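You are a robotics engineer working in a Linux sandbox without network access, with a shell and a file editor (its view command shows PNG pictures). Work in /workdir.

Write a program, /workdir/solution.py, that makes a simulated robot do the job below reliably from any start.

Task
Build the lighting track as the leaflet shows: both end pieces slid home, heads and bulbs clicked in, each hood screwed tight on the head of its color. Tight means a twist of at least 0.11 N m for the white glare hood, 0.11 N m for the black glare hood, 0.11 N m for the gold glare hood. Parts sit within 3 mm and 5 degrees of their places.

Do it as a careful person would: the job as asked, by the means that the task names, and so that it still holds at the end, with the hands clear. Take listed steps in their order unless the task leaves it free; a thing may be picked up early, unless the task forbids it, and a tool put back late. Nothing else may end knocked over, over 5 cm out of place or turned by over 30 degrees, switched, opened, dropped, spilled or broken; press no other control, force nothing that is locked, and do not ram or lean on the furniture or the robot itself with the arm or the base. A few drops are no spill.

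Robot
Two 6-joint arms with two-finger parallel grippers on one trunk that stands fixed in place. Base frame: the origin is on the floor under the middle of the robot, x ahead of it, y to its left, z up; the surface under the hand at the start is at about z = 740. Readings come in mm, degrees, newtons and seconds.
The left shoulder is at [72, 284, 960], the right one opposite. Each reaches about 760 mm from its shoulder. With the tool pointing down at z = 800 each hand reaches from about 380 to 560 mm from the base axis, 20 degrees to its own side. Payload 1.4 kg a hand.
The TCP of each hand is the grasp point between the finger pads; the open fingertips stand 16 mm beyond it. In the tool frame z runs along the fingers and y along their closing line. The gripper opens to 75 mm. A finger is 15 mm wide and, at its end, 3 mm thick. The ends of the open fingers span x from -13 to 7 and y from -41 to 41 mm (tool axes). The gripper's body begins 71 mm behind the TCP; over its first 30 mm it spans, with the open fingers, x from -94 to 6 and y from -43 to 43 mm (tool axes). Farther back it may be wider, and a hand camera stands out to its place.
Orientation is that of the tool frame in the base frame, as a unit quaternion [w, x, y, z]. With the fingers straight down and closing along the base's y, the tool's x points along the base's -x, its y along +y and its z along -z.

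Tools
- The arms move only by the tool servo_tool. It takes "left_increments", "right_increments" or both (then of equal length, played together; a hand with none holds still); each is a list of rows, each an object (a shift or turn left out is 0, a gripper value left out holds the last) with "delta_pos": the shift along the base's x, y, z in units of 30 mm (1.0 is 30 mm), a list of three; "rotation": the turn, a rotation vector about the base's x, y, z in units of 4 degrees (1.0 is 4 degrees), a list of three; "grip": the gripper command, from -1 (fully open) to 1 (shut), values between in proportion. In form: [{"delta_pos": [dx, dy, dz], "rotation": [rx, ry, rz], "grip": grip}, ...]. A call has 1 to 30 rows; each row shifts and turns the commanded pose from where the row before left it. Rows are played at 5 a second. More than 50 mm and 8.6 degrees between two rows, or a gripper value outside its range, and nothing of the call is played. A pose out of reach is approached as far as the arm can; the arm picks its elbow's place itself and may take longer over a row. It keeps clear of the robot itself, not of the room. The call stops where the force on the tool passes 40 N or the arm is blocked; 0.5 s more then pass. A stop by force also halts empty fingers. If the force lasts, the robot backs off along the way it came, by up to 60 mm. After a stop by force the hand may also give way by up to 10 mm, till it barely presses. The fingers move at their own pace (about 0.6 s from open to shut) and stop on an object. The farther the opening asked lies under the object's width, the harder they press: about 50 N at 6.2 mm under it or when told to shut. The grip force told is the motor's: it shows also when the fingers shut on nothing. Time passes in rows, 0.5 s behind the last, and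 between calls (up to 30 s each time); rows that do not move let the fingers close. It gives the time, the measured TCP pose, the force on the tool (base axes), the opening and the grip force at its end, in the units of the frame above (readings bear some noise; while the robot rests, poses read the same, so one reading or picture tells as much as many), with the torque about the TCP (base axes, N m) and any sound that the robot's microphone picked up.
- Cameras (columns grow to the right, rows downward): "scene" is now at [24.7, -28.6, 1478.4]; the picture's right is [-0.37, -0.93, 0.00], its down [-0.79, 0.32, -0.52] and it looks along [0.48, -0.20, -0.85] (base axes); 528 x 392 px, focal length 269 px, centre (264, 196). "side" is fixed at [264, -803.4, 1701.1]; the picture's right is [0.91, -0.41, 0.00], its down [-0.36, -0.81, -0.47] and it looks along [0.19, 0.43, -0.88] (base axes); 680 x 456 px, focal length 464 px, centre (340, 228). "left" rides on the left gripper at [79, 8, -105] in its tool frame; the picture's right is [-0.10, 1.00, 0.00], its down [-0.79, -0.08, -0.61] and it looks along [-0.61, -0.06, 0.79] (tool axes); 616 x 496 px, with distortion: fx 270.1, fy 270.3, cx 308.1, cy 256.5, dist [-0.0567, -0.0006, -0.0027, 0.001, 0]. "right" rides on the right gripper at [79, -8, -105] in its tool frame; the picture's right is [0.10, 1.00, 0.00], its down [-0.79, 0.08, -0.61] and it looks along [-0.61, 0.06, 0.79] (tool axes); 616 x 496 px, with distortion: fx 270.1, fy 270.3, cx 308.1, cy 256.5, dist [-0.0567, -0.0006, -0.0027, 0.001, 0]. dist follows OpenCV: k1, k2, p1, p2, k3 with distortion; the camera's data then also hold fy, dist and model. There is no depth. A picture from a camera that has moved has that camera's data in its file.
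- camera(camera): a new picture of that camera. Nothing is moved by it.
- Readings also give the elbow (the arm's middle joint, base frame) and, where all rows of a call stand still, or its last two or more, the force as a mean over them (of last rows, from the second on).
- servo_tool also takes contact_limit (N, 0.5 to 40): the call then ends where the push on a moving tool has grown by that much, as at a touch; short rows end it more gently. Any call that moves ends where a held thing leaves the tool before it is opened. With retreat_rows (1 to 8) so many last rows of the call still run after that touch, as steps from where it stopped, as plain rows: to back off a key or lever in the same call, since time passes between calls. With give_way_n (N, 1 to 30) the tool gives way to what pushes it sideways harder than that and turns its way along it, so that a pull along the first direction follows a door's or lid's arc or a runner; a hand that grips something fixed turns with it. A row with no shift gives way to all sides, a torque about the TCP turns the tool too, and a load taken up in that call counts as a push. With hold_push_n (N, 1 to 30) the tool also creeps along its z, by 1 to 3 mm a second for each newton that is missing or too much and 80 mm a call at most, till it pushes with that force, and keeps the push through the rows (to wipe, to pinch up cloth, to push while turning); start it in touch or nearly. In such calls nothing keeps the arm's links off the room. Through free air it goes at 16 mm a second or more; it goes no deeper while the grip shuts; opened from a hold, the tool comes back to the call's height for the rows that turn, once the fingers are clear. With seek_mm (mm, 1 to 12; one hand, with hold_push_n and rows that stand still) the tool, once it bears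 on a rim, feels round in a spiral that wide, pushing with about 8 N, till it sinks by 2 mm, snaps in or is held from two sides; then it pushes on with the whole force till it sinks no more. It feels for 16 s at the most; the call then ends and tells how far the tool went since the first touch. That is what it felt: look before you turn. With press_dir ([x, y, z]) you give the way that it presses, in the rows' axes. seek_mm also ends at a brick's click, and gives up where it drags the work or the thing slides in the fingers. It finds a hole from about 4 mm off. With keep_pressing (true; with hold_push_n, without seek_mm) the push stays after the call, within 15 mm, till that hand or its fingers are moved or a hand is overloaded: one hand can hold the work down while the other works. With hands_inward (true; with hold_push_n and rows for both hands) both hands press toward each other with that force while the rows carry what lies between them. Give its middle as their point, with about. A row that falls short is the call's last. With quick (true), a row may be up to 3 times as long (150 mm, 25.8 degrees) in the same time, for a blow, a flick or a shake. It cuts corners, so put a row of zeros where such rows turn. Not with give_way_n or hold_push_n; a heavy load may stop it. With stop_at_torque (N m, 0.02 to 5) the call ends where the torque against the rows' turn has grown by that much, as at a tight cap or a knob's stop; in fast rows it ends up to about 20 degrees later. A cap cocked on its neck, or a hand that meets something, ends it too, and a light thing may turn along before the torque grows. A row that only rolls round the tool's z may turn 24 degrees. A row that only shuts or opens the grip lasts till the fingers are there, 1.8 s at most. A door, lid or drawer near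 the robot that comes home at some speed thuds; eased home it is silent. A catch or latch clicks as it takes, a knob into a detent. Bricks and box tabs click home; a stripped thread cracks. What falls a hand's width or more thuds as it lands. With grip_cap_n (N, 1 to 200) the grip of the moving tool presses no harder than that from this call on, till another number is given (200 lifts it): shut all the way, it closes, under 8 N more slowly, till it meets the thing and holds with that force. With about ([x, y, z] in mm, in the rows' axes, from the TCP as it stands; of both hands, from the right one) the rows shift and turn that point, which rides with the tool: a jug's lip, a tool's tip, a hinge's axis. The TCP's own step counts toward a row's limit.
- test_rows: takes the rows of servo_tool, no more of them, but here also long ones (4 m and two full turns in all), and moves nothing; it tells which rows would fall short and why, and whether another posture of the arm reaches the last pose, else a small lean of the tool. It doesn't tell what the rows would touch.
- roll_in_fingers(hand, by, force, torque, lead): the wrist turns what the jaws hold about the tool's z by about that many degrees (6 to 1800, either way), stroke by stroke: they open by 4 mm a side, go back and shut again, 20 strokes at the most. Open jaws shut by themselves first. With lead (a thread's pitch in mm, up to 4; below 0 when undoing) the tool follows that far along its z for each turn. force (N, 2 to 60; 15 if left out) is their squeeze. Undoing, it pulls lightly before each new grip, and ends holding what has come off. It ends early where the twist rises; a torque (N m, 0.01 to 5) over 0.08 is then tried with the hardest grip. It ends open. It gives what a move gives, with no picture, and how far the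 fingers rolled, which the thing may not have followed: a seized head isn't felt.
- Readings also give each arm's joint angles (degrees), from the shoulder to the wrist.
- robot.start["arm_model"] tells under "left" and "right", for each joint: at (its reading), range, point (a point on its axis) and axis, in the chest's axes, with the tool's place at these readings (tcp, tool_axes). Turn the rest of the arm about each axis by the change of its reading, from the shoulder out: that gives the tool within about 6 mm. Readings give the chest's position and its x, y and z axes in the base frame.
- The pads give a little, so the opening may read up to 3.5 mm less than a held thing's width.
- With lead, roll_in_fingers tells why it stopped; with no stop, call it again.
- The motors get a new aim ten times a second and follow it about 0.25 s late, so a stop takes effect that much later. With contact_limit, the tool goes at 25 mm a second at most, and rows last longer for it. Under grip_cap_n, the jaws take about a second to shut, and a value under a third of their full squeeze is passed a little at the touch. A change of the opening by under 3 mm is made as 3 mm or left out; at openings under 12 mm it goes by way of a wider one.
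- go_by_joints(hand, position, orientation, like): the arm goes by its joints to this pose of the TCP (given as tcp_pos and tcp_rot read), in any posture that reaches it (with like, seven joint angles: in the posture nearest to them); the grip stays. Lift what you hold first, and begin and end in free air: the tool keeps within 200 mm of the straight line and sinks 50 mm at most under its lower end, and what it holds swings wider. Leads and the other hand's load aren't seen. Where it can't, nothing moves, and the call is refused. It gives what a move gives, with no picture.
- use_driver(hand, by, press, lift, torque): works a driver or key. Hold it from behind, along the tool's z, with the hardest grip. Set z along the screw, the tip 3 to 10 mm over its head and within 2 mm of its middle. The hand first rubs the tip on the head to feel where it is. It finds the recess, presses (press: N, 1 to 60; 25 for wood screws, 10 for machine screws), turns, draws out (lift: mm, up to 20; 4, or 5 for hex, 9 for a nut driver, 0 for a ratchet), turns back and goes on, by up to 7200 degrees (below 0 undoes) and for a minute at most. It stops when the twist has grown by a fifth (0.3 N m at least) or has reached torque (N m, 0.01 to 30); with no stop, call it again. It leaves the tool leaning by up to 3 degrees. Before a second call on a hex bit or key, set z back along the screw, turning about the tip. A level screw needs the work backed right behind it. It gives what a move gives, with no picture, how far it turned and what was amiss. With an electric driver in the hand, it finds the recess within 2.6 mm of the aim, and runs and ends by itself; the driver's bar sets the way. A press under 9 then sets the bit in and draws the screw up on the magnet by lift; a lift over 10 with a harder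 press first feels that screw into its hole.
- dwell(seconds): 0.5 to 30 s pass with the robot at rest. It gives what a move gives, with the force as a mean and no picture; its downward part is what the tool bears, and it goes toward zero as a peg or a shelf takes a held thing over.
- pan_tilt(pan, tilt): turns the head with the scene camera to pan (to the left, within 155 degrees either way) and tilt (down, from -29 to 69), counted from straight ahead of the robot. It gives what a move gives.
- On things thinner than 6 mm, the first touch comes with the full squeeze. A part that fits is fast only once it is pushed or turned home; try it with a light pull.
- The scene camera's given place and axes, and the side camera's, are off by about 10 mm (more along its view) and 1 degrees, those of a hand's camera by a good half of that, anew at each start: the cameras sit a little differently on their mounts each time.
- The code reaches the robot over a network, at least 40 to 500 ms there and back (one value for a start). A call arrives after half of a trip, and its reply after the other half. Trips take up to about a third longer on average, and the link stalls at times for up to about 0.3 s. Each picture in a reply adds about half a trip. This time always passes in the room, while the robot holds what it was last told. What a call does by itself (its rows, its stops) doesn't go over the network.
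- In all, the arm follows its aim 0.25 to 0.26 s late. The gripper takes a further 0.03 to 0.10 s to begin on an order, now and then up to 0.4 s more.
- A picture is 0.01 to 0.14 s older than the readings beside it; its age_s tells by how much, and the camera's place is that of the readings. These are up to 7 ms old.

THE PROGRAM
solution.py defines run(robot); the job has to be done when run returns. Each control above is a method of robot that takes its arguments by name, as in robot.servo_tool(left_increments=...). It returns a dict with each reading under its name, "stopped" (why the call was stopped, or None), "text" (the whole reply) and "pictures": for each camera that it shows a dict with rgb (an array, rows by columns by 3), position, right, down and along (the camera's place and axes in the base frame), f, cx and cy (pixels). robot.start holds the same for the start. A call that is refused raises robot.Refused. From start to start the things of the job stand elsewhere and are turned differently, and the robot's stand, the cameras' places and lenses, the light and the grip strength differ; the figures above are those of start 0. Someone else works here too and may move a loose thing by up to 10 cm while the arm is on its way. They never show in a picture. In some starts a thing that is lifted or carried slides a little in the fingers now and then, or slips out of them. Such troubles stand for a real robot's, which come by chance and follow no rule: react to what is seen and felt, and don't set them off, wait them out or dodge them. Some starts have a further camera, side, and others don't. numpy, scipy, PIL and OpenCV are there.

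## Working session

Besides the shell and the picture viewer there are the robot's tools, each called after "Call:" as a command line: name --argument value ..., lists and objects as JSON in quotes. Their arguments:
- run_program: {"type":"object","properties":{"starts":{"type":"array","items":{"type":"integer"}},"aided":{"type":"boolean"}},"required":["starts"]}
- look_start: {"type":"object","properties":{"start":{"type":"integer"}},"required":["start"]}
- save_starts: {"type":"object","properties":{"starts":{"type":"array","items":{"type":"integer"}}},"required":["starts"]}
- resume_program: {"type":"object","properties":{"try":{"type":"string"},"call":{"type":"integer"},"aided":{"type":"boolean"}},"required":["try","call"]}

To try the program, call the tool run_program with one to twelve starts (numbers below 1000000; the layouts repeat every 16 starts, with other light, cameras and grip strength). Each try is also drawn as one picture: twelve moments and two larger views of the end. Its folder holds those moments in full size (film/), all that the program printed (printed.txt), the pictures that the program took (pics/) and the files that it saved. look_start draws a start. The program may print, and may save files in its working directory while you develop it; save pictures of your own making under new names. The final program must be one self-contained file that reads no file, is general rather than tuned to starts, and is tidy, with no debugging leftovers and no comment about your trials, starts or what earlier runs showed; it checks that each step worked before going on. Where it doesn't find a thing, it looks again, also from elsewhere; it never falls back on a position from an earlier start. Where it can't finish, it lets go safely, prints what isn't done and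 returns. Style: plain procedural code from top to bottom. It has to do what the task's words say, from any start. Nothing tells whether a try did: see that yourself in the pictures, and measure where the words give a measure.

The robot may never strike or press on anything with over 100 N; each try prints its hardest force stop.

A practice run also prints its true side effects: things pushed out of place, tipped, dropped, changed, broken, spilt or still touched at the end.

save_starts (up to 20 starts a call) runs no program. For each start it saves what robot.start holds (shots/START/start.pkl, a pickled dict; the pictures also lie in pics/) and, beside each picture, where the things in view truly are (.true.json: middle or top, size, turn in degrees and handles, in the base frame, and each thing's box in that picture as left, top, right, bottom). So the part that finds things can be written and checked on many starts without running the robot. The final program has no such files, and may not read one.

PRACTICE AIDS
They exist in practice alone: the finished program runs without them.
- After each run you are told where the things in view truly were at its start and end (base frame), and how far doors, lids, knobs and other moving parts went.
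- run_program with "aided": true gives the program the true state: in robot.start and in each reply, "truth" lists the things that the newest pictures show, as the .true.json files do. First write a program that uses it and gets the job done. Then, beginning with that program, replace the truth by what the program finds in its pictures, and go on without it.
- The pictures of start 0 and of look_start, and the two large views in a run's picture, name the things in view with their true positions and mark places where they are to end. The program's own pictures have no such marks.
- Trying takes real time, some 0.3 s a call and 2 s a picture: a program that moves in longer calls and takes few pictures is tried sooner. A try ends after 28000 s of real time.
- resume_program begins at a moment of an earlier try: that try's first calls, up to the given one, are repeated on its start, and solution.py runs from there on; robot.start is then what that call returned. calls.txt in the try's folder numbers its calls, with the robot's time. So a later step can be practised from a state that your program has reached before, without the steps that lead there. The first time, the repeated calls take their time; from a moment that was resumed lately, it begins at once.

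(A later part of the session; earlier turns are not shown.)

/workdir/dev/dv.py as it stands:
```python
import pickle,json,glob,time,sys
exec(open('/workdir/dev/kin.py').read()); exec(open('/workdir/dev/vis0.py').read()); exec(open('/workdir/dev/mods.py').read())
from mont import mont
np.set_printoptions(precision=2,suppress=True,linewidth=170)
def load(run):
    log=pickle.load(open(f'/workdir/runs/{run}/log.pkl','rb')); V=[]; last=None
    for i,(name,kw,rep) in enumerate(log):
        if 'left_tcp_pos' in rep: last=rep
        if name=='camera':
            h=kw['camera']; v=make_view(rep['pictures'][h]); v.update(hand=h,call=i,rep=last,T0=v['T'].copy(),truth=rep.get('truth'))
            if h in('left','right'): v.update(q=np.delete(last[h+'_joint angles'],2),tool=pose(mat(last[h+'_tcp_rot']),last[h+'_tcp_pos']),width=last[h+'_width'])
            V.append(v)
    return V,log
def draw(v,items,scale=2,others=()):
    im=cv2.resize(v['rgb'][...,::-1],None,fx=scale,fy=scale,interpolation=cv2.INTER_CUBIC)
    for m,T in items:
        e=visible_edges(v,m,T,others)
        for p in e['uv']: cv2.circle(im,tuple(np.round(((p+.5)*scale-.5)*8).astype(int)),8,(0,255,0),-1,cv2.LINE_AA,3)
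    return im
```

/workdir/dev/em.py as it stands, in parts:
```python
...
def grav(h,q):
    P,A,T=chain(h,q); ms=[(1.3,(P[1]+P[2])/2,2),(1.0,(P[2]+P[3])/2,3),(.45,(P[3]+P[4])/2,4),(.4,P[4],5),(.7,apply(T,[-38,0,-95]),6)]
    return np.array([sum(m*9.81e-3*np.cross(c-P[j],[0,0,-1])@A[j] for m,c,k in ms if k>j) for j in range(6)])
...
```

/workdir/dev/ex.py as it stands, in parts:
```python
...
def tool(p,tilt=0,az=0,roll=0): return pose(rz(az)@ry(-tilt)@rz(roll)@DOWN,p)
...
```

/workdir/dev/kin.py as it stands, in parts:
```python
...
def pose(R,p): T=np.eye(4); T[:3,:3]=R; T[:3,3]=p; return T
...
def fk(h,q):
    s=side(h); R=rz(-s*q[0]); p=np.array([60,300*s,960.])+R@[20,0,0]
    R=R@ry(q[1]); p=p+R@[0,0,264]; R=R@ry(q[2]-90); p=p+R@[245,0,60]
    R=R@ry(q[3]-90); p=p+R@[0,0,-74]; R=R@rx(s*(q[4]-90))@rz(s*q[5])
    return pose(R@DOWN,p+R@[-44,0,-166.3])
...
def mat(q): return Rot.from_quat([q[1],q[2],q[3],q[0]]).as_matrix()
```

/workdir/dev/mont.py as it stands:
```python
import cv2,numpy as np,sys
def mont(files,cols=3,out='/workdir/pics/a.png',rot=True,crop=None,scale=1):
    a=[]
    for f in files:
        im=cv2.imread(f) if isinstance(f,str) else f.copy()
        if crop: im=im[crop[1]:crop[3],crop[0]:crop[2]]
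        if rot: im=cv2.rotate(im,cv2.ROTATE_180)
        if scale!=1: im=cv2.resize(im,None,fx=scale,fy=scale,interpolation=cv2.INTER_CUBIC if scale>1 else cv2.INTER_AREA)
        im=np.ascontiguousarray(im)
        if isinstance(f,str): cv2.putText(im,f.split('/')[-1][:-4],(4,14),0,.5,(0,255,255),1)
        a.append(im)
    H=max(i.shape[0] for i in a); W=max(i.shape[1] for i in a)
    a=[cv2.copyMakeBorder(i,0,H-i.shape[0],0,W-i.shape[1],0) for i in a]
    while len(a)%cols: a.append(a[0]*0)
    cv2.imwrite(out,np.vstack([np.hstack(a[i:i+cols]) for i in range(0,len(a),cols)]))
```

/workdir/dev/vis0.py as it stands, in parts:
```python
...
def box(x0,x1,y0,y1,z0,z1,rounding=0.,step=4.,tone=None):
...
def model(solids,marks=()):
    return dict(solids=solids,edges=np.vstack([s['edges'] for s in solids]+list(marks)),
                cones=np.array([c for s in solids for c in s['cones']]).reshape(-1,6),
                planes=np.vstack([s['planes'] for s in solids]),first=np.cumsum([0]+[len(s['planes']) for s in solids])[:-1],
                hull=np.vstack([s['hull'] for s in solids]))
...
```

View /workdir/pics/a.png

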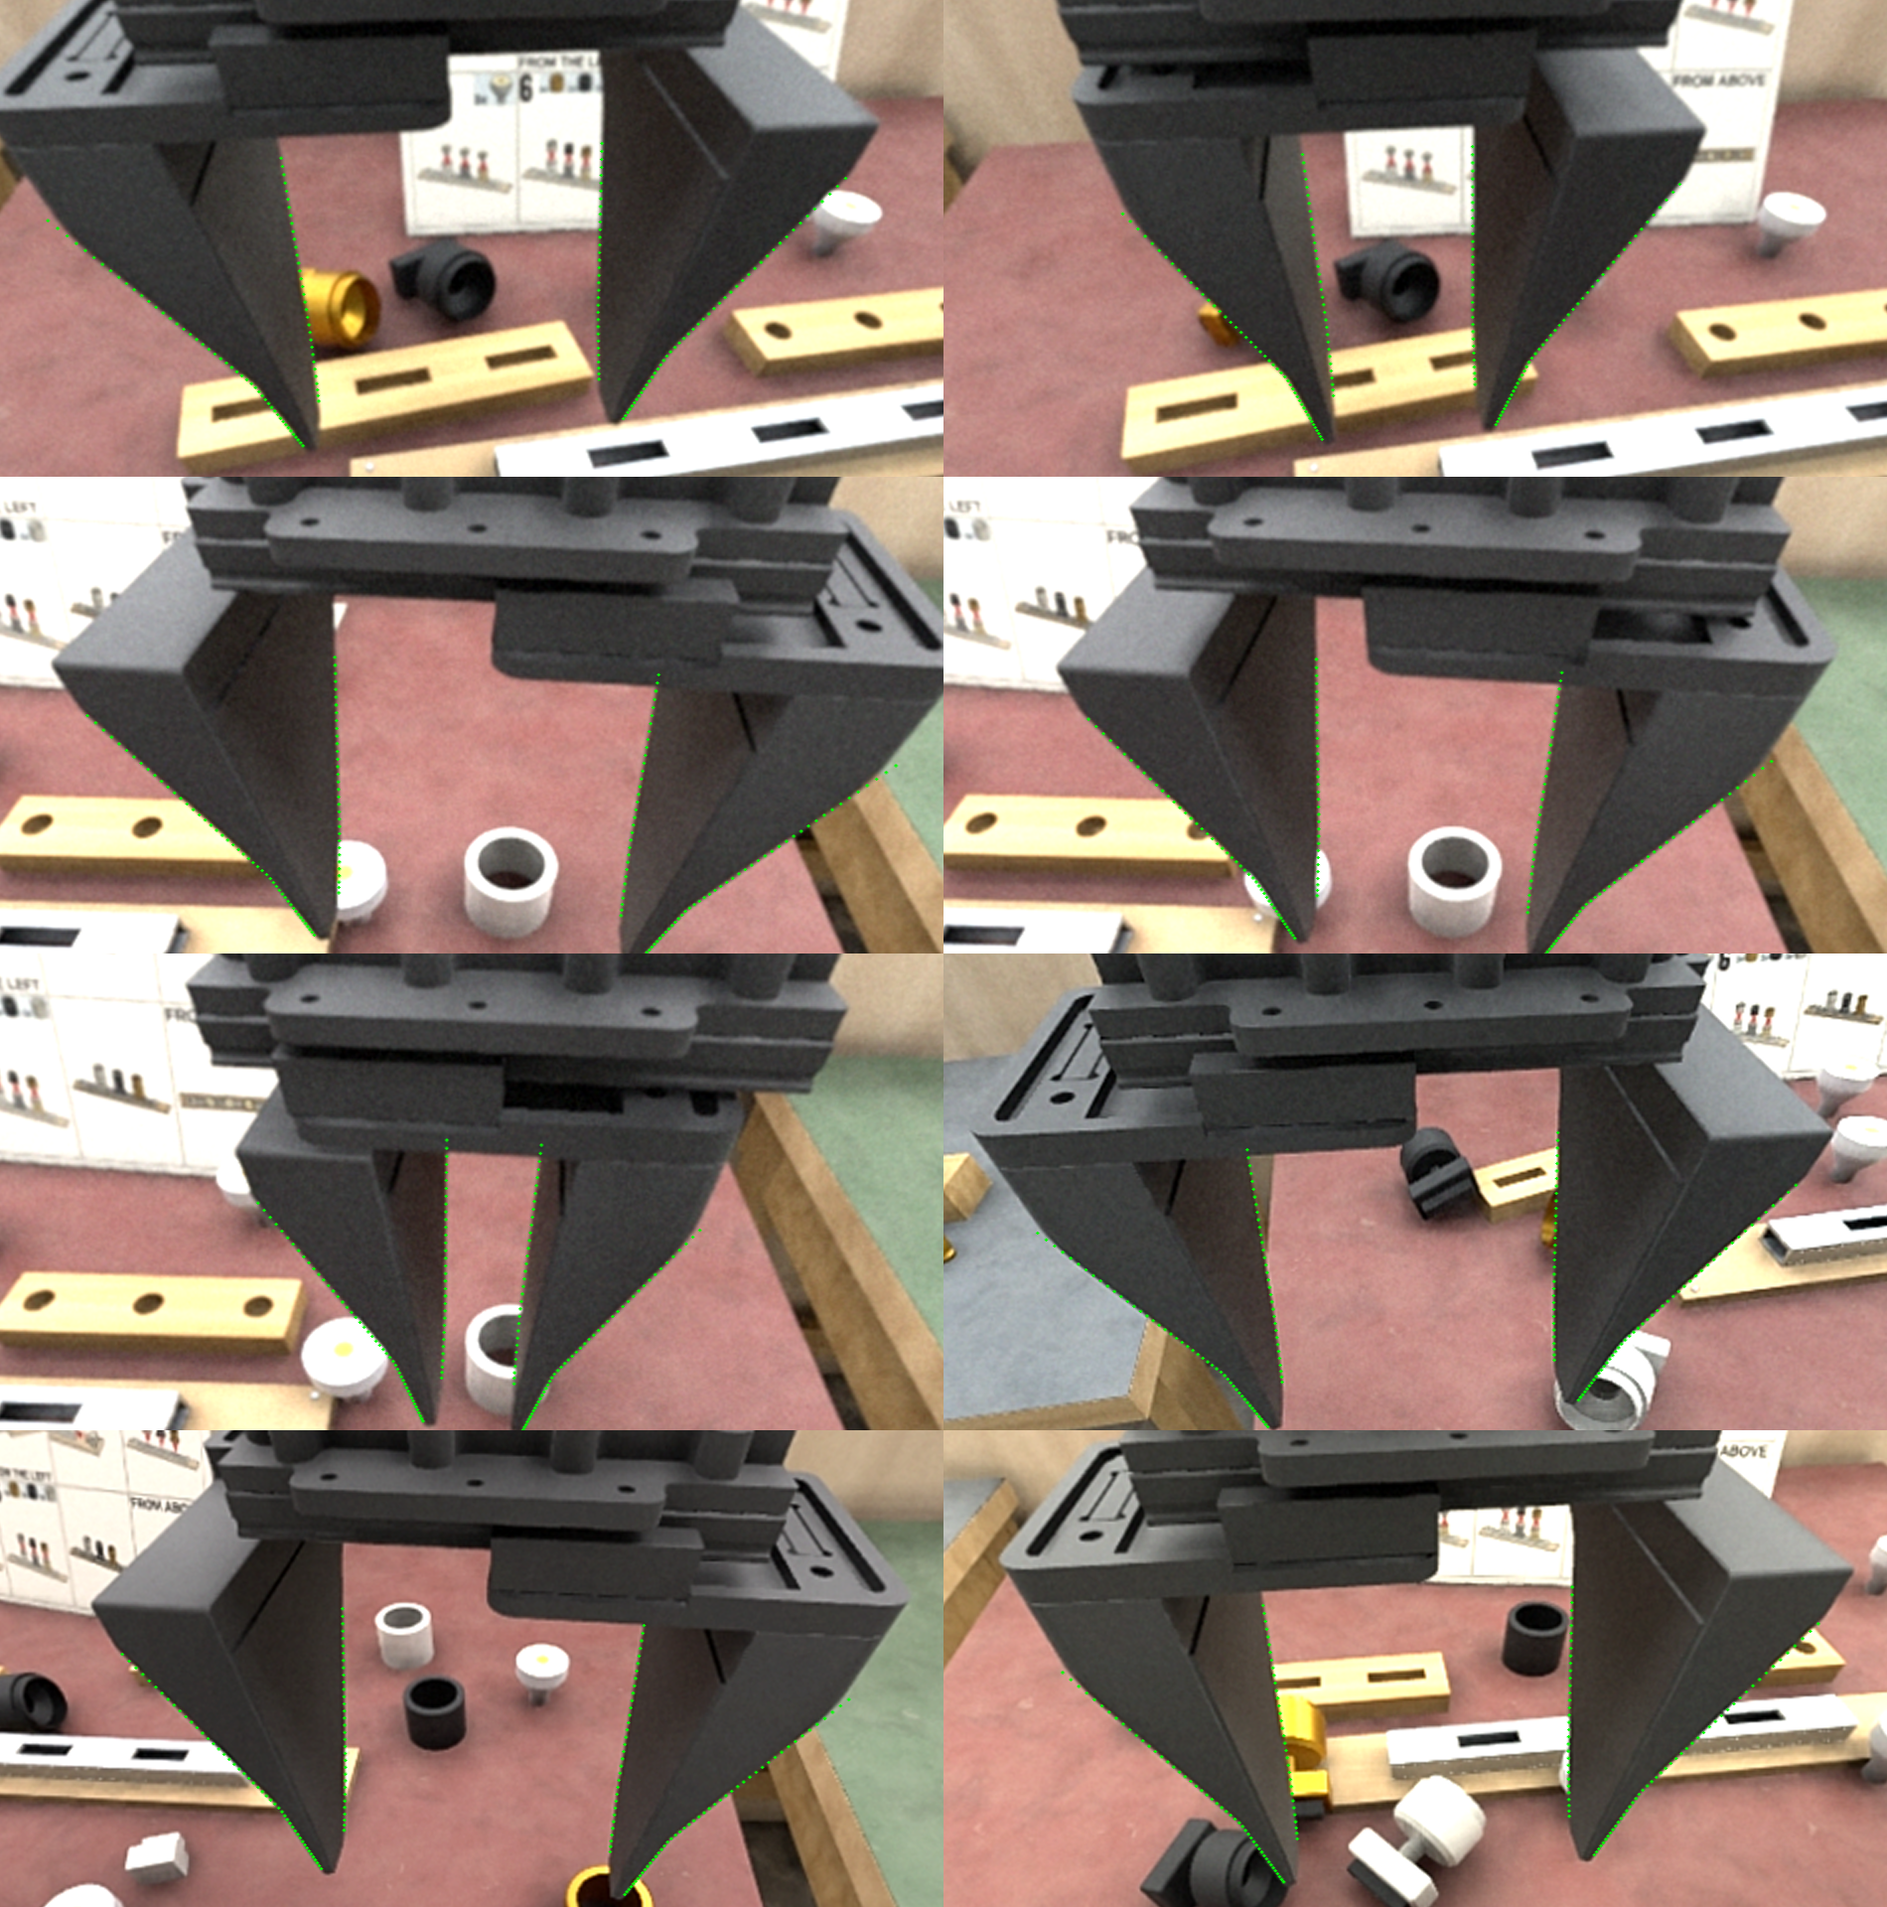

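```bash
cd /workdir/dev
cat > gb.py <<'EOF'
exec(open('/workdir/dev/dv.py').read())
V,log=load('005_start3')
for i,v in enumerate(V):
    if v['hand'] not in ('left','right') or i>50 or 26<i<30: print(i,v['hand'],v['rep']['left_tcp_pos'],v['rep']['right_tcp_pos'])
EOF
python gb.py; sed -n 1,60p ../runs/005_start3/solution.py | tail -5; tail -40 ../runs/005_start3/solution.py
```

```text
0 scene [197.4, 561.3, 1000.5] [198.7, -562.2, 1001.4]
27 left [331.0, 299.1, 947.7] [199.2, -562.1, 1001.2]
28 right [201.8, 559.6, 1000.0] [374.0, -72.3, 924.9]
29 right [201.8, 559.7, 1000.1] [288.1, 72.1, 865.5]
51 right [201.8, 559.5, 999.9] [327.9, -303.5, 949.6]
52 right [201.8, 559.5, 999.9] [328.1, -303.0, 949.8]
53 right [201.8, 559.5, 999.9] [328.3, -303.3, 949.7]
54 right [201.8, 559.5, 999.9] [327.9, -303.6, 949.5]
55 left [399.0, 61.4, 901.5] [394.6, -121.9, 885.1]
56 left [326.3, 50.9, 898.1] [394.7, -121.9, 885.0]
57 left [403.0, 60.8, 901.1] [400.2, -138.1, 877.1]
58 left [403.2, 60.7, 901.2] [402.7, -141.3, 881.9]
        n+=1
    return [{'delta_pos':list(map(float,d/30)),'rotation':list(map(float,r/4))} for d,r in D],Ts
def jgo(h,T,**kw):
    rows,_=jrows(h,q_of(G['last'],h),ik(h,T))
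    for i in range(0,len(rows),30): rep=call('servo_tool',**{h+'_increments':rows[i:i+30]},**kw)
def grip(h,g,**kw): return call('servo_tool',**{h+'_increments':[{'grip':g}]},**kw)
def truth(name):
    return [t for t in G['last'].get('truth',[]) if t['name']==name]
def run(robot):
    begin(robot); rng=np.random.default_rng(1)
    bb=[t for t in robot.start['truth'] if t['name']=='bulb block']
    c=np.array(bb[0]['centre'])+[-98,135,0]
    park={'left':tool([200,560,1000],0,60),'right':tool([200,-560,1000],0,-60)}
    for h in park: jgo(h,park[h])
    call('pan_tilt',pan=0,tilt=55); call('camera',camera='scene')
    for h in ['left','right']:
        k=0
        while k<22:
            R=rz(rng.uniform(-110,110))@ry(rng.uniform(-10,10))
            a=rng.uniform(0,360); R=rz(a)@ry(rng.uniform(0,45))@rz(-a)@R@DOWN
            look=c+[rng.uniform(-10,30),rng.uniform(-150,150),0]
            ray=R@np.array([-0.35,0,0.94]); cam=look-ray*rng.uniform(230,330)
            T=pose(R,cam-R@[79,0,-105]); q=ik(h,T)
            if margin(q)<6 or T[2,3]<850 or cam[2]<880 or T[0,3]<260 or T[0,3]>600: continue
            rows,Ts=jrows(h,q_of(G['last'],h),q)
            if min(min(t[2,3],(t@[79,0,-105,1])[2]-30) for t in Ts)<835 or len(rows)>30: continue
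            k+=1
            rep=jgo(h,T); e0=q_of(rep,h)-q
            rep=call('dwell',seconds=0.6); e1=q_of(rep,h)-q
            print(h,k,np.round(q),np.round(e0,1),np.round(e1,1),rep[h+'_contact_force'])
            call('camera',camera=h)
        jgo(h,tool([330,300*side(h),950],0,0))
        for g in [-1,-0.5,0,0.5,1]:
            rep=grip(h,g); call('dwell',seconds=0.5); print(brief(G['last'],h)); call('camera',camera=h)
        grip(h,-1)
        jgo(h,park[h])
    # outside views of the right gripper
    jgo('right',tool([400,-120,880],0,0))
    for T in [tool([400,60,900],40,-90),tool([500,30,900],35,-120),tool([330,50,900],35,-60)]:
        print(margin(ik('left',T)))
        if margin(ik('left',T))>2: jgo('left',T); call('dwell',seconds=0.5); call('camera',camera='left')
    jgo('left',tool([400,60,900],40,-90))
    for roll in [-90,90]:
        jgo('right',tool([400,-140,880],0,0,roll)); call('dwell',seconds=0.5); call('camera',camera='left')
    save()
```

```bash
cd /workdir/dev; cat > gb.py <<'EOF'
exec(open('/workdir/dev/dv.py').read())
V,log=load('005_start3')
M=model([box(-94,6,-43,43,-101,-71,step=5),box(-74,-14,-30,30,-196,-101,step=5),box(60,102,-14,30,-128,-100,step=5)])
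ims=[]
for i in (55,56,57,58):
    v=V[i]; T=pose(mat(v['rep']['right_tcp_rot']),v['rep']['right_tcp_pos'])
    v['rgb']=np.clip(v['rgb']*1.7,0,255).astype(np.uint8)
    ims.append(draw(v,[(M,T)],1.4))
mont(ims,2)
import glob
print(glob.glob('/workdir/runs/005_start3/film/*'))
EOF
python gb.py
```

```text
['/workdir/runs/005_start3/film/05_81s.png', '/workdir/runs/005_start3/film/07_125s.png', '/workdir/runs/005_start3/film/04_64s.png', '/workdir/runs/005_start3/film/10_212s.png', '/workdir/runs/005_start3/film/01_13s.png', '/workdir/runs/005_start3/film/00_0s.png', '/workdir/runs/005_start3/film/11_248s.png', '/workdir/runs/005_start3/film/03_47s.png', '/workdir/runs/005_start3/film/08_148s.png', '/workdir/runs/005_start3/film/06_105s.png', '/workdir/runs/005_start3/film/02_29s.png', '/workdir/runs/005_start3/film/09_181s.png']
```

View /workdir/pics/a.png

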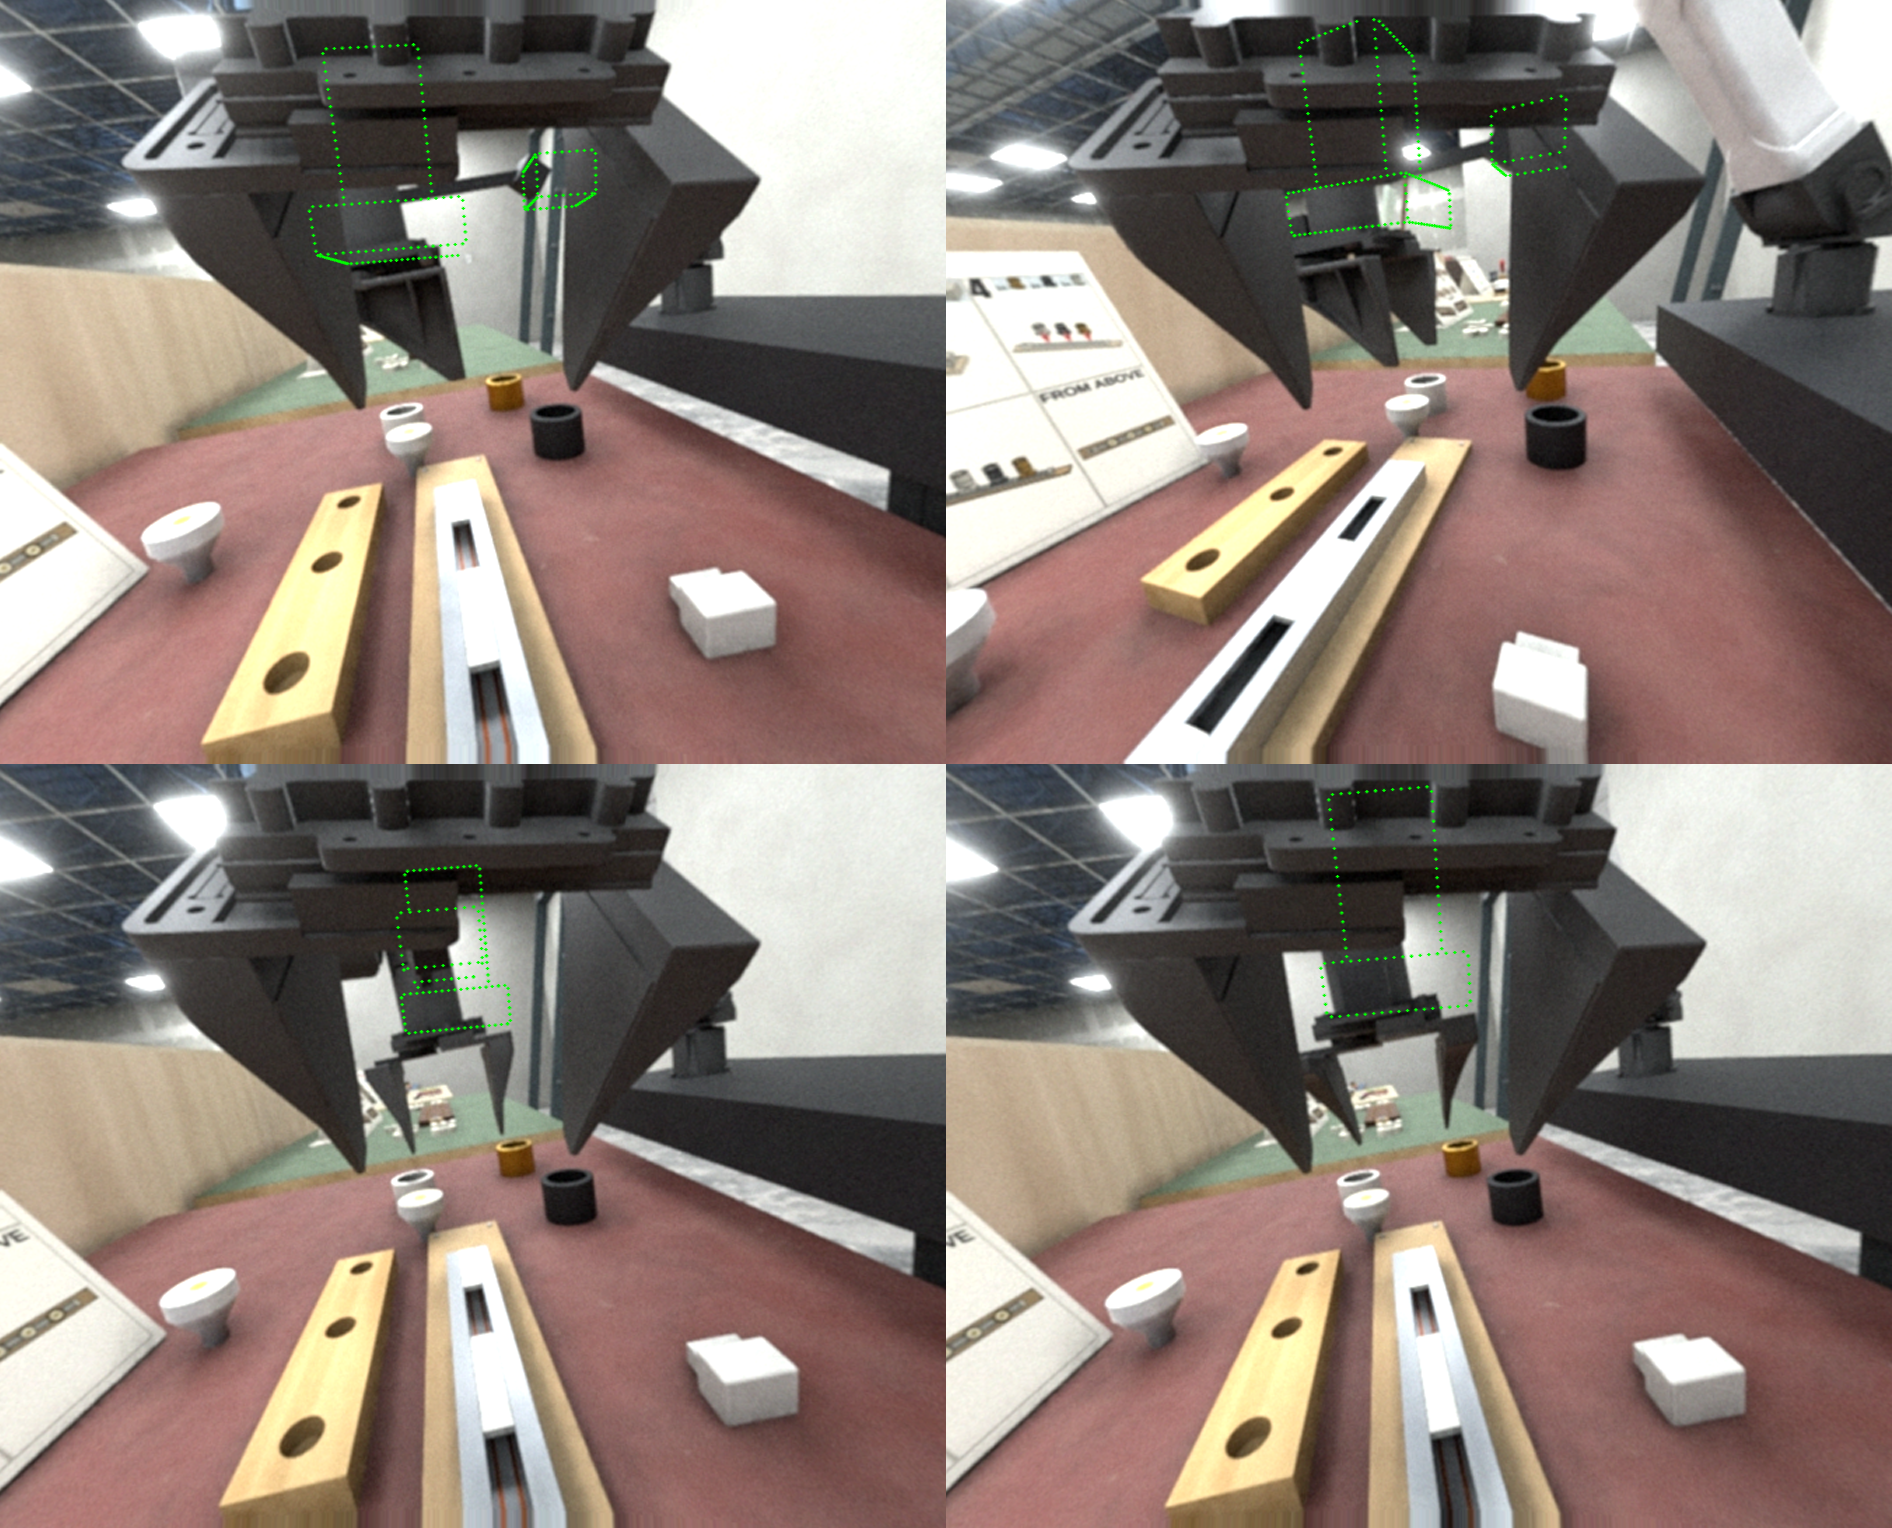

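```bash
mkdir -p /workdir/src; cd /workdir/src; cat > s1_geometry.py <<'EOF'
"""Builds the lighting track: both end pieces, three heads, three bulbs and three hoods.

Lengths are in mm and angles in degrees. Poses are 4x4 matrices, often stacked.
The work frame has the table top at z = TABLE and is tied to the track. Each arm is
calibrated against the track through its own camera before anything is touched.
"""
import cv2
import numpy as np
from scipy.optimize import least_squares
from scipy.spatial import ConvexHull
from scipy.spatial.transform import Rotation

TABLE = 740.0
HANDS = ('left', 'right')
SIDE = {'left': 1, 'right': -1}
COLOURS = ('white', 'black', 'gold')   # order of the heads from the left, as in the leaflet
RANDOM = np.random.default_rng(0)


# ---------------------------------------------------------------- poses

def shift(x, y, z):
    x, y, z = np.broadcast_arrays(x, y, z)
    T = np.zeros(x.shape + (4, 4)) + np.eye(4)
    T[..., :3, 3] = np.stack([x, y, z], -1)
    return T


def offset(v):
    return shift(*np.moveaxis(np.asarray(v, float), -1, 0))


def turn(axis, angle):
    a = np.radians(angle)
    i, j = (axis + 1) % 3, (axis + 2) % 3
    T = np.zeros(np.shape(a) + (4, 4)) + np.eye(4)
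    T[..., i, i] = T[..., j, j] = np.cos(a)
    T[..., j, i] = np.sin(a)
    T[..., i, j] = -np.sin(a)
    return T


def rx(angle):
    return turn(0, angle)


def ry(angle):
    return turn(1, angle)


def rz(angle):
    return turn(2, angle)


def pose(R, p):
    T = offset(p)
    T[..., :3, :3] = R
    return T


def place(T):
    return T[..., :3, 3]


def inverse(T):
    R = np.swapaxes(T[..., :3, :3], -1, -2)
    return pose(R, -(R @ place(T)[..., None])[..., 0])


def apply(T, points):
    points = np.asarray(points, float)
    if points.ndim == 1:
        return T[..., :3, :3] @ points + place(T)
    return points @ np.swapaxes(T[..., :3, :3], -1, -2) + place(T)[..., None, :]


def length(v):
    return np.linalg.norm(v, axis=-1)


def unit(v):
    v = np.asarray(v, float)
    return v / np.maximum(length(v), 1e-12)[..., None]


def nudged(T, step):
    """T shifted by step[:3] and turned about its own origin by the rotation vector step[3:]."""
    step = np.asarray(step, float)
    R = Rotation.from_rotvec(np.radians(step[..., 3:]).reshape(-1, 3)).as_matrix().reshape(step.shape[:-1] + (3, 3))
    return pose(R @ T[..., :3, :3], place(T) + step[..., :3])


def between(A, B):
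    """The step that nudges A onto B."""
    R = B[..., :3, :3] @ np.swapaxes(A[..., :3, :3], -1, -2)
    vector = Rotation.from_matrix(R.reshape(-1, 3, 3)).as_rotvec().reshape(R.shape[:-2] + (3,))
    return np.concatenate([place(B) - place(A), np.degrees(vector)], -1)


def angle_between(a, b):
    return np.degrees(np.arccos(np.clip((unit(a) * unit(b)).sum(-1), -1, 1)))


def grid(*axes):
    """All combinations of the given values, as one flat array for each axis."""
    return [a.ravel() for a in np.meshgrid(*axes, indexing='ij')]


DOWN = ry(180)   # fingers straight down, closing along y


# ---------------------------------------------------------------- arm kinematics

JOINT_LOW = np.array([-148, -88, 20, -88, 2, -118.0])
JOINT_HIGH = np.array([173, 118, 175, 88, 178, 118.0])
WRIST_TO_TOOL = shift(-44, 0, -166.3) @ DOWN
SAG = np.array([0, 0.04, 0.1, 0.3, 1.0, 3.0])   # usual give of the joints, degrees per N m


def shoulder(hand):
    return np.array([60, 300 * SIDE[hand], 960.0])


def arm_frames(hand, q):
    """The frames of the six joints and of the tool."""
    s, q = SIDE[hand], np.moveaxis(q, -1, 0)
    frames = [offset(shoulder(hand)) @ rz(-s * q[0])]
    for link in (shift(20, 0, 0) @ ry(q[1]), shift(0, 0, 264) @ ry(q[2] - 90), shift(245, 0, 60) @ ry(q[3] - 90),
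                 shift(0, 0, -74) @ rx(s * (q[4] - 90)), rz(s * q[5]), WRIST_TO_TOOL):
        frames.append(frames[-1] @ link)
    return frames


def nominal_tool(hand, q):
    return arm_frames(hand, q)[-1]


def nominal_joints(hand, T):
    """Joint angles for a tool pose; a pose out of reach gives an elbow angle below its range."""
    s, W = SIDE[hand], T @ inverse(WRIST_TO_TOOL)
    w = place(W) - shoulder(hand)
    swing = np.degrees(np.arctan2(w[..., 1], w[..., 0]))
    M = rz(-swing) @ W
    pitch = np.arctan2(M[..., 0, 2], M[..., 2, 2])
    out = np.hypot(w[..., 0], w[..., 1]) - 20 + 74 * np.sin(pitch)
    up = w[..., 2] + 74 * np.cos(pitch)
    forearm = np.hypot(245, 60)
    bend = np.arccos(np.clip((out ** 2 + up ** 2 - 264 ** 2 - forearm ** 2) / (2 * 264 * forearm), -1, 1))
    upper = np.degrees(np.arctan2(out, up) - np.arctan2(forearm * np.sin(bend), 264 + forearm * np.cos(bend)))
    elbow = np.degrees(bend + np.arctan2(60, 245))
    return np.stack([-s * swing, upper, elbow, np.degrees(pitch) + 180 - upper - elbow,
                     90 + s * np.degrees(np.arcsin(np.clip(-M[..., 1, 2], -1, 1))),
                     s * np.degrees(np.arctan2(M[..., 1, 0], M[..., 1, 1]))], -1)


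def gravity_torques(hand, q):
    frames = arm_frames(hand, q)
    p = [place(f) for f in frames]
    masses = [(1.3, (p[1] + p[2]) / 2, 1), (1.0, (p[2] + p[3]) / 2, 2), (0.45, (p[3] + p[4]) / 2, 3),
              (0.4, p[4], 4), (0.7, apply(frames[6], [-38, 0, -95]), 5)]
    torques = []
    for j, (axis, sign) in enumerate([(2, 0), (1, 1), (1, 1), (1, 1), (0, SIDE[hand]), (2, SIDE[hand])]):
        moment = sum(9.81e-3 * kg * (centre - p[j]) for kg, centre, last in masses if last >= j)
        torques.append(sign * (moment[..., 0] * frames[j][..., 1, axis] - moment[..., 1] * frames[j][..., 0, axis]))
    return np.stack(torques, -1)


# An arm's errors: its base (0:6), its joints' zeros (6:12), their give (12:18) and its camera's mount (18:24).

def arm_base(hand, errors):
    T = offset(shoulder(hand))
    return nudged(T, errors[..., :6]) @ inverse(T)


def true_tool(hand, q, errors):
    bent = q + errors[..., 6:12] + (SAG + errors[..., 12:18]) * gravity_torques(hand, q)
    return arm_base(hand, errors) @ nominal_tool(hand, bent)


def true_joints(hand, T, errors):
    """The joint readings at which the tool truly stands at T."""
    bent = nominal_joints(hand, inverse(arm_base(hand, errors)) @ T)
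    q = bent - errors[6:12]
    q = q - (SAG + errors[12:18]) * gravity_torques(hand, q)
    q[..., 2] = np.where(bent[..., 2] < JOINT_LOW[2], 0, q[..., 2])
    return q


def camera_mount(hand, errors):
    s = SIDE[hand]
    axes = [[-0.0975 * s, -0.7885, -0.6073], [0.9952, -0.0772 * s, -0.0595 * s], [0, -0.6102, 0.7922]]
    return nudged(pose(Rotation.from_matrix(axes).as_matrix(), [78.9, 8 * s, -104.5]), errors[..., 18:24])


def joint_margin(q):
    return np.minimum(q - JOINT_LOW, JOINT_HIGH - q).min(-1)
EOF
cat > s2_shapes.py <<'EOF'


# ---------------------------------------------------------------- shapes
# A model is a list of convex solids and flat marks. Each row of its edges holds a point,
# the edge's direction, the normals of the two faces that meet there, and their rounding.

EDGE_STEP = 3.0
UP = (0, 0, 1.0)


def line_edge(a, b, n1, n2, rounding=0.0, step=EDGE_STEP):
    a, b = np.asarray(a, float), np.asarray(b, float)
    count = max(2, int(length(b - a) / step))
    t = (np.arange(count)[:, None] + 0.5) / count
    return np.hstack([a + t * (b - a), np.tile(np.r_[unit(b - a), n1, n2, rounding], (count, 1))])


def ring_edge(r, z, n1, n2, x=0.0):
    a = np.linspace(0, 2 * np.pi, max(8, int(2 * np.pi * r / EDGE_STEP)), endpoint=False)
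    c, s, one = np.cos(a), np.sin(a), np.ones(len(a))
    return np.c_[x + r * c, r * s, z * one, -s, c, 0 * one,
                 n1[0] * c, n1[0] * s, n1[1] * one, n2[0] * c, n2[0] * s, n2[1] * one, 0 * one]


def box(x0, x1, y0, y1, z0, z1, tone, rounding=0.0, step=EDGE_STEP):
    ends = np.array([[x0, y0, z0], [x1, y1, z1]], float)
    core = ends + [[rounding], [-rounding]]
    edges = []
    for k, u, v in zip(*grid((0, 1, 2), (0, 1), (0, 1))):
        i, j = (k + 1) % 3, (k + 2) % 3
        line = core.copy()
        line[:, i], line[:, j] = core[u, i], core[v, j]
        edges.append(line_edge(*line, np.eye(3)[i] * (2 * u - 1), np.eye(3)[j] * (2 * v - 1), rounding, step))
    planes = np.c_[np.vstack([-np.eye(3), np.eye(3)]), np.r_[-ends[0], ends[1]] - 0.4 * rounding]
    return dict(edges=np.vstack(edges), hull=np.stack(grid(*ends.T), -1), planes=planes, cones=[], tone=tone)


def lathe(profile, tone):
    """A convex solid turned about z; the profile lists (radius, z) from the bottom up."""
    p = np.array(profile, float)
    d = np.diff(p, axis=0)
    normals = np.vstack([[0, -1], unit(np.c_[d[:, 1], -d[:, 0]]), [0, 1]])
    a = np.arange(16) * np.pi / 8
    c, s = np.cos(a), np.sin(a)
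    planes = [np.c_[n[0] * c, n[0] * s, n[1] + 0 * c, 0.98 * n[0] * r + n[1] * z + 0 * c]
              for (r, z), n in zip(p, normals[1:-1])]
    return dict(edges=np.vstack([ring_edge(r, z, normals[i], normals[i + 1]) for i, (r, z) in enumerate(p)]),
                hull=np.vstack([np.c_[r * c, r * s, z + 0 * c] for r, z in p]),
                planes=np.vstack(planes + [[0, 0, -1, -p[0, 1]], [0, 0, 1, p[-1, 1]]]),
                cones=[np.r_[p[i], p[i + 1], normals[i + 1]] for i in range(len(d))], tone=tone)


def wedge(corners):
    return dict(edges=np.zeros((0, 13)), hull=np.array(corners, float), cones=[], tone='black',
                planes=np.unique(ConvexHull(corners).equations.round(6), axis=0) * [1, 1, 1, -1])


def slot_mark(x, y, half_x, half_y, z, tone):
    c = [(x + i * half_x, y + j * half_y, z) for i, j in ((-1, -1), (1, -1), (1, 1), (-1, 1))]
    return dict(edges=np.vstack([line_edge(c[i - 1], c[i], UP, UP) for i in range(4)]), facing=1, tone=tone)


def disc_mark(r, z, tone, x=0.0, facing=1):
    return dict(edges=ring_edge(r, z, (0, facing), (0, facing), x), facing=facing, tone=tone)


def model(solids, marks=()):
    hull = np.vstack([s['hull'] for s in solids])
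    return dict(solids=solids, marks=marks, hull=hull, radius=length(hull).max(),
                edges=np.vstack([s['edges'] for s in [*solids, *marks]]),
                cones=np.array([c for s in solids for c in s['cones']]).reshape(-1, 6),
                planes=np.vstack([s['planes'] for s in solids]),
                first=np.cumsum([0] + [len(s['planes']) for s in solids[:-1]]))


TRACK_TOP, BOARD_TOP, TRACK_HALF, SLOT_PITCH = 32.0, 12.0, 190.0, 110.0


def make_model(kind, colour='white'):
    if kind == 'track':
        return model([box(-37.5, 37.5, -280, 280, 0, BOARD_TOP, 'wood', step=6),
                      box(-18, 18, -TRACK_HALF, TRACK_HALF, BOARD_TOP, TRACK_TOP, 'white', step=6)],
                     [slot_mark(0, k * SLOT_PITCH, 6.9, 25.3, TRACK_TOP, 'black') for k in (-1, 0, 1)])
    if kind == 'head block':
        return model([box(-140, 140, -30, 30, -11, 11, 'wood', step=6)],
                     [slot_mark(95 * k, 0, 26.35, 7.25, 11, 'any') for k in (-1, 0, 1)])
    if kind == 'bulb block':
        return model([box(-105, 105, -27.5, 27.5, -11, 11, 'wood', step=6)],
                     [disc_mark(10.4, 11, 'any', 80 * k) for k in (-1, 0, 1)])
    if kind == 'leaflet':
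        return model([box(-210, 210, -148, 148, -2, 0, 'white', step=8)])
    if kind == 'feed':
        return model([box(-36, 20.2, -18, 18, -13, 13, 'white', 1.5), box(20.2, 36, -14.25, 14.25, -8.3, 2.6, 'white')],
                     [disc_mark(8.9, 13, 'any', -16.1), disc_mark(3, 13.3, 'any', 8.1)])
    if kind == 'cap':
        return model([box(-3.1, 19, -18, 18, -13, 13, 'white', 1.5), box(-19, -3.1, -14.25, 14.25, -8.3, 2.6, 'white')])
    if kind == 'head':
        return model([box(-25, 25, -5.85, 5.85, -44.5, -34, 'black'), box(-31, 31, -16.1, 16.1, -34, -13.6, colour, 2),
                      lathe([(7, -13.6), (7, 3.9)], colour), lathe([(24.8, 3.9), (29, 7.9), (29, 36.1)], colour),
                      lathe([(24.9, 36.1), (24.9, 44.5)], colour)], [disc_mark(22.8, 44.5, colour)])
    if kind == 'bulb':
        return model([lathe([(9.1, -25.5), (9.1, -11.3)], 'white'), lathe([(9.5, -11.3), (25, 10.6), (25, 25)], 'white')],
                     [disc_mark(22.5, 25, 'white'), disc_mark(6.9, 25.3, 'gold')])
    return model([lathe([(29, -23), (29, 23)], colour)], [disc_mark(22.2, 23, 'any'), disc_mark(25, -23, 'any', facing=-1)])


def gripper_model(width):
    """The fingers and the gripper's body, in the tool frame."""
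    solids = [box(-94, 9, -width / 2 - 28, width / 2 + 28, -200, -56, 'black', step=200)]
    tip = [(6.6, 0, 16), (6.6, 2.6, 16), (-5, 0, 16), (-5, 2.6, 16)]
    knee = [(6.6, 0, -13), (6.6, 7.8, -13), (-29, 0, -13), (-29, 7.8, -13)]
    root = [(7, 0, -57), (7, 26, -57), (-70, 0, -57), (-70, 26, -57)]
    for s in (1, -1):
        solids += [wedge((np.array(c) + [0, width / 2, 0]) * [1, s, 1]) for c in (tip + knee, knee + root)]
    return model(solids)


def gap(shape, points):
    """How far points (in the model's frame) lie outside the model; never more than the true distance."""
    beyond = points.astype(np.float32) @ shape['planes'][:, :3].T.astype(np.float32) - shape['planes'][:, 3].astype(np.float32)
    return np.maximum.reduceat(beyond, shape['first'], axis=-1).min(-1)


def hidden(shape, eye, points, grow=0.0):
    """Which points the model hides from the eye, all in the model's frame."""
    distance, normals = length(points - eye), shape['planes'][:, :3]
    slope = unit(points - eye) @ normals.T
    slope[abs(slope) < 1e-9] = 1e-9
    t = (shape['planes'][:, 3] + grow - normals @ eye) / slope
    enter = np.maximum.reduceat(np.where(slope < 0, t, 0), shape['first'], axis=1)
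    leave = np.minimum.reduceat(np.where(slope > 0, t, 1e9), shape['first'], axis=1)
    return (enter + 1 < np.minimum(leave, distance[:, None])).any(1)


def outline(shape, eye):
    """Points and directions of the edges and contours that face the eye, in the model's frame."""
    e = shape['edges']
    n1, n2, ray = e[:, 6:9], e[:, 9:12], unit(eye - e[:, :3])
    a, b = (n1 * ray).sum(1), (n2 * ray).sum(1)
    out = unit(np.where(((a > 0) != (b > 0))[:, None], n1 * abs(b)[:, None] + n2 * abs(a)[:, None], n1 + n2))
    rows = [np.c_[e[:, :3] + out * e[:, 12:], e[:, 3:6]][np.maximum(a, b) > 0.08]]
    for r0, z0, r1, z1, nr, nz in shape['cones']:
        cosine = (r0 - nz * (eye[2] - z0) / nr) / max(np.hypot(eye[0], eye[1]), 1e-6)
        if abs(cosine) < 0.97:
            for bearing in np.arctan2(eye[1], eye[0]) + np.array([1, -1]) * np.arccos(cosine):
                u = np.array([np.cos(bearing), np.sin(bearing), 0])
                rows.append(line_edge(r0 * u + [0, 0, z0], r1 * u + [0, 0, z1], UP, UP)[:, :6])
    rows = np.vstack(rows)
    return rows[:, :3], rows[:, 3:]
EOF
cd ../dev; cat > t1.py <<'EOF'
exec(open('/workdir/dev/em.py').read())
N={}
exec(open('/workdir/src/s1_geometry.py').read()+open('/workdir/src/s2_shapes.py').read(),N)
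rng=np.random.default_rng(0)
for h in ['left','right']:
    q=np.array([20,30,70,40,70,30.])+rng.normal(size=(5,6))*15
    print(abs(N['nominal_tool'](h,q)-[fk(h,x) for x in q]).max(), abs(N['nominal_joints'](h,N['nominal_tool'](h,q))-q).max(), abs(N['gravity_torques'](h,q)-[grav(h,x) for x in q]).max())
    e=rng.normal(size=24)*np.r_[[5]*3,[1]*3,[3]*6,N['SAG']*.3,[0]*6]
    print(abs(N['true_joints'](h,N['true_tool'](h,q,e),e)-q).max())
for k in ['track','head block','bulb block','leaflet','feed','cap','head','bulb','hood']: m=N['make_model'](k); print(k,len(m['edges']),len(m['planes']))
print(len(N['gripper_model'](75)['planes']))
EOF
python t1.py
```

```text
1.1102230246251565e-16 6.394884621840902e-14 1.7763568394002505e-15
0.008260177170150484
1.249000902703301e-16 4.263256414560601e-14 1.7763568394002505e-15
0.003015222251502081
track 836 12
head block 362 6
bulb block 251 6
leaflet 364 6
feed 234 12
cap 164 12
head 570 82
bulb 222 52
hood 218 18
30
```

```bash
cd /workdir/dev; cat em1.py em4.py | cut -c1-260; python - <<'EOF'
import pickle
D,OT=pickle.load(open('/tmp/005_start3b.pkl','rb'))
print(len(D),D[0].keys(),type(OT),len(OT))
EOF
```

```text
exec(open('/workdir/dev/em.py').read())
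for run in sys.argv[1:]:
    V,objs,log=setup(run); V=V[:22]+V[27:49]; features(V,log)
    M={k:MK[k](S) for k in MK}
    for v in V: coarse(v,[(M[o['kind']],o['T'],o['kind']) for o in objs])
    use=[o for o in objs if o['kind']!='head' and o.get('t',{}).get('tilt',0)==0]
    bundle(V,use,S,[],[10,8,6,4,3])
    for it in range(2):
        for h in ['left','right']:
            W=[v for v in V if v['hand']==h]; x,r=fit_arm(W,['g','sg'])
            for v in W: v['T']=predict(v,x,['g','sg'])
        bundle(V,use,S,[],[8,6,5,4,3,2,2])
    pickle.dump(([{k:v[k] for k in ['hand','q','T','T0','tool','g','sg','dir','call']} for v in V],[o['T'] for o in objs]),open(f'/tmp/{run}.pkl','wb'))
    print(run,objs[-1]['T'][:3,3],rotvec(objs[-1]['T'][:3,:3]))
    for h in ['left','right']:
        W=[v for v in V if v['hand']==h]
        for terms in [[],['g'],['g','sg'],['g','sg','dir']]:
            x,r=fit_arm(W,terms); print(h,terms,'med',np.median(abs(r),0),'max',abs(r).max(0))
        print(x.reshape(-1,6))
__name__='x'
exec(open('/workdir/dev/em3.py').read())
for run in ['005_start3','005_start19','005_start6']:
    for h in ['left','right']:
        W=getW(run,h)
        x,r=fit2(W,['B','dir']); keep=np.linalg.norm(r/[1,1,1,.2,.2,.2],axis=1)<4.5; print(run,h,'drop',np.nonzero(~keep)[0]); W=[v for v,k in zip(W,keep) if k]
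        print('  ',' | '.join(f"{'+'.join(t)} {np.sqrt((fit2(W,t)[1]**2/[1,1,1,.04,.04,.04]).mean()):.2f}" for t in [['B'],['B','L'],['B','lin'],['B','g'],['B','sg'],['B','dir'],['B','g','sg']]))
        x,r=fit2(W,['B','g','dir']); print('  ',r.std(0)); print('   q',x[:6],'cam',x[6:12],'B',x[12:18],'\n   g',x[18:24],'dir',x[24:])
44 dict_keys(['hand', 'q', 'T', 'T0', 'tool', 'g', 'sg', 'dir', 'call', 'f', 'c']) <class 'list'> 14
```

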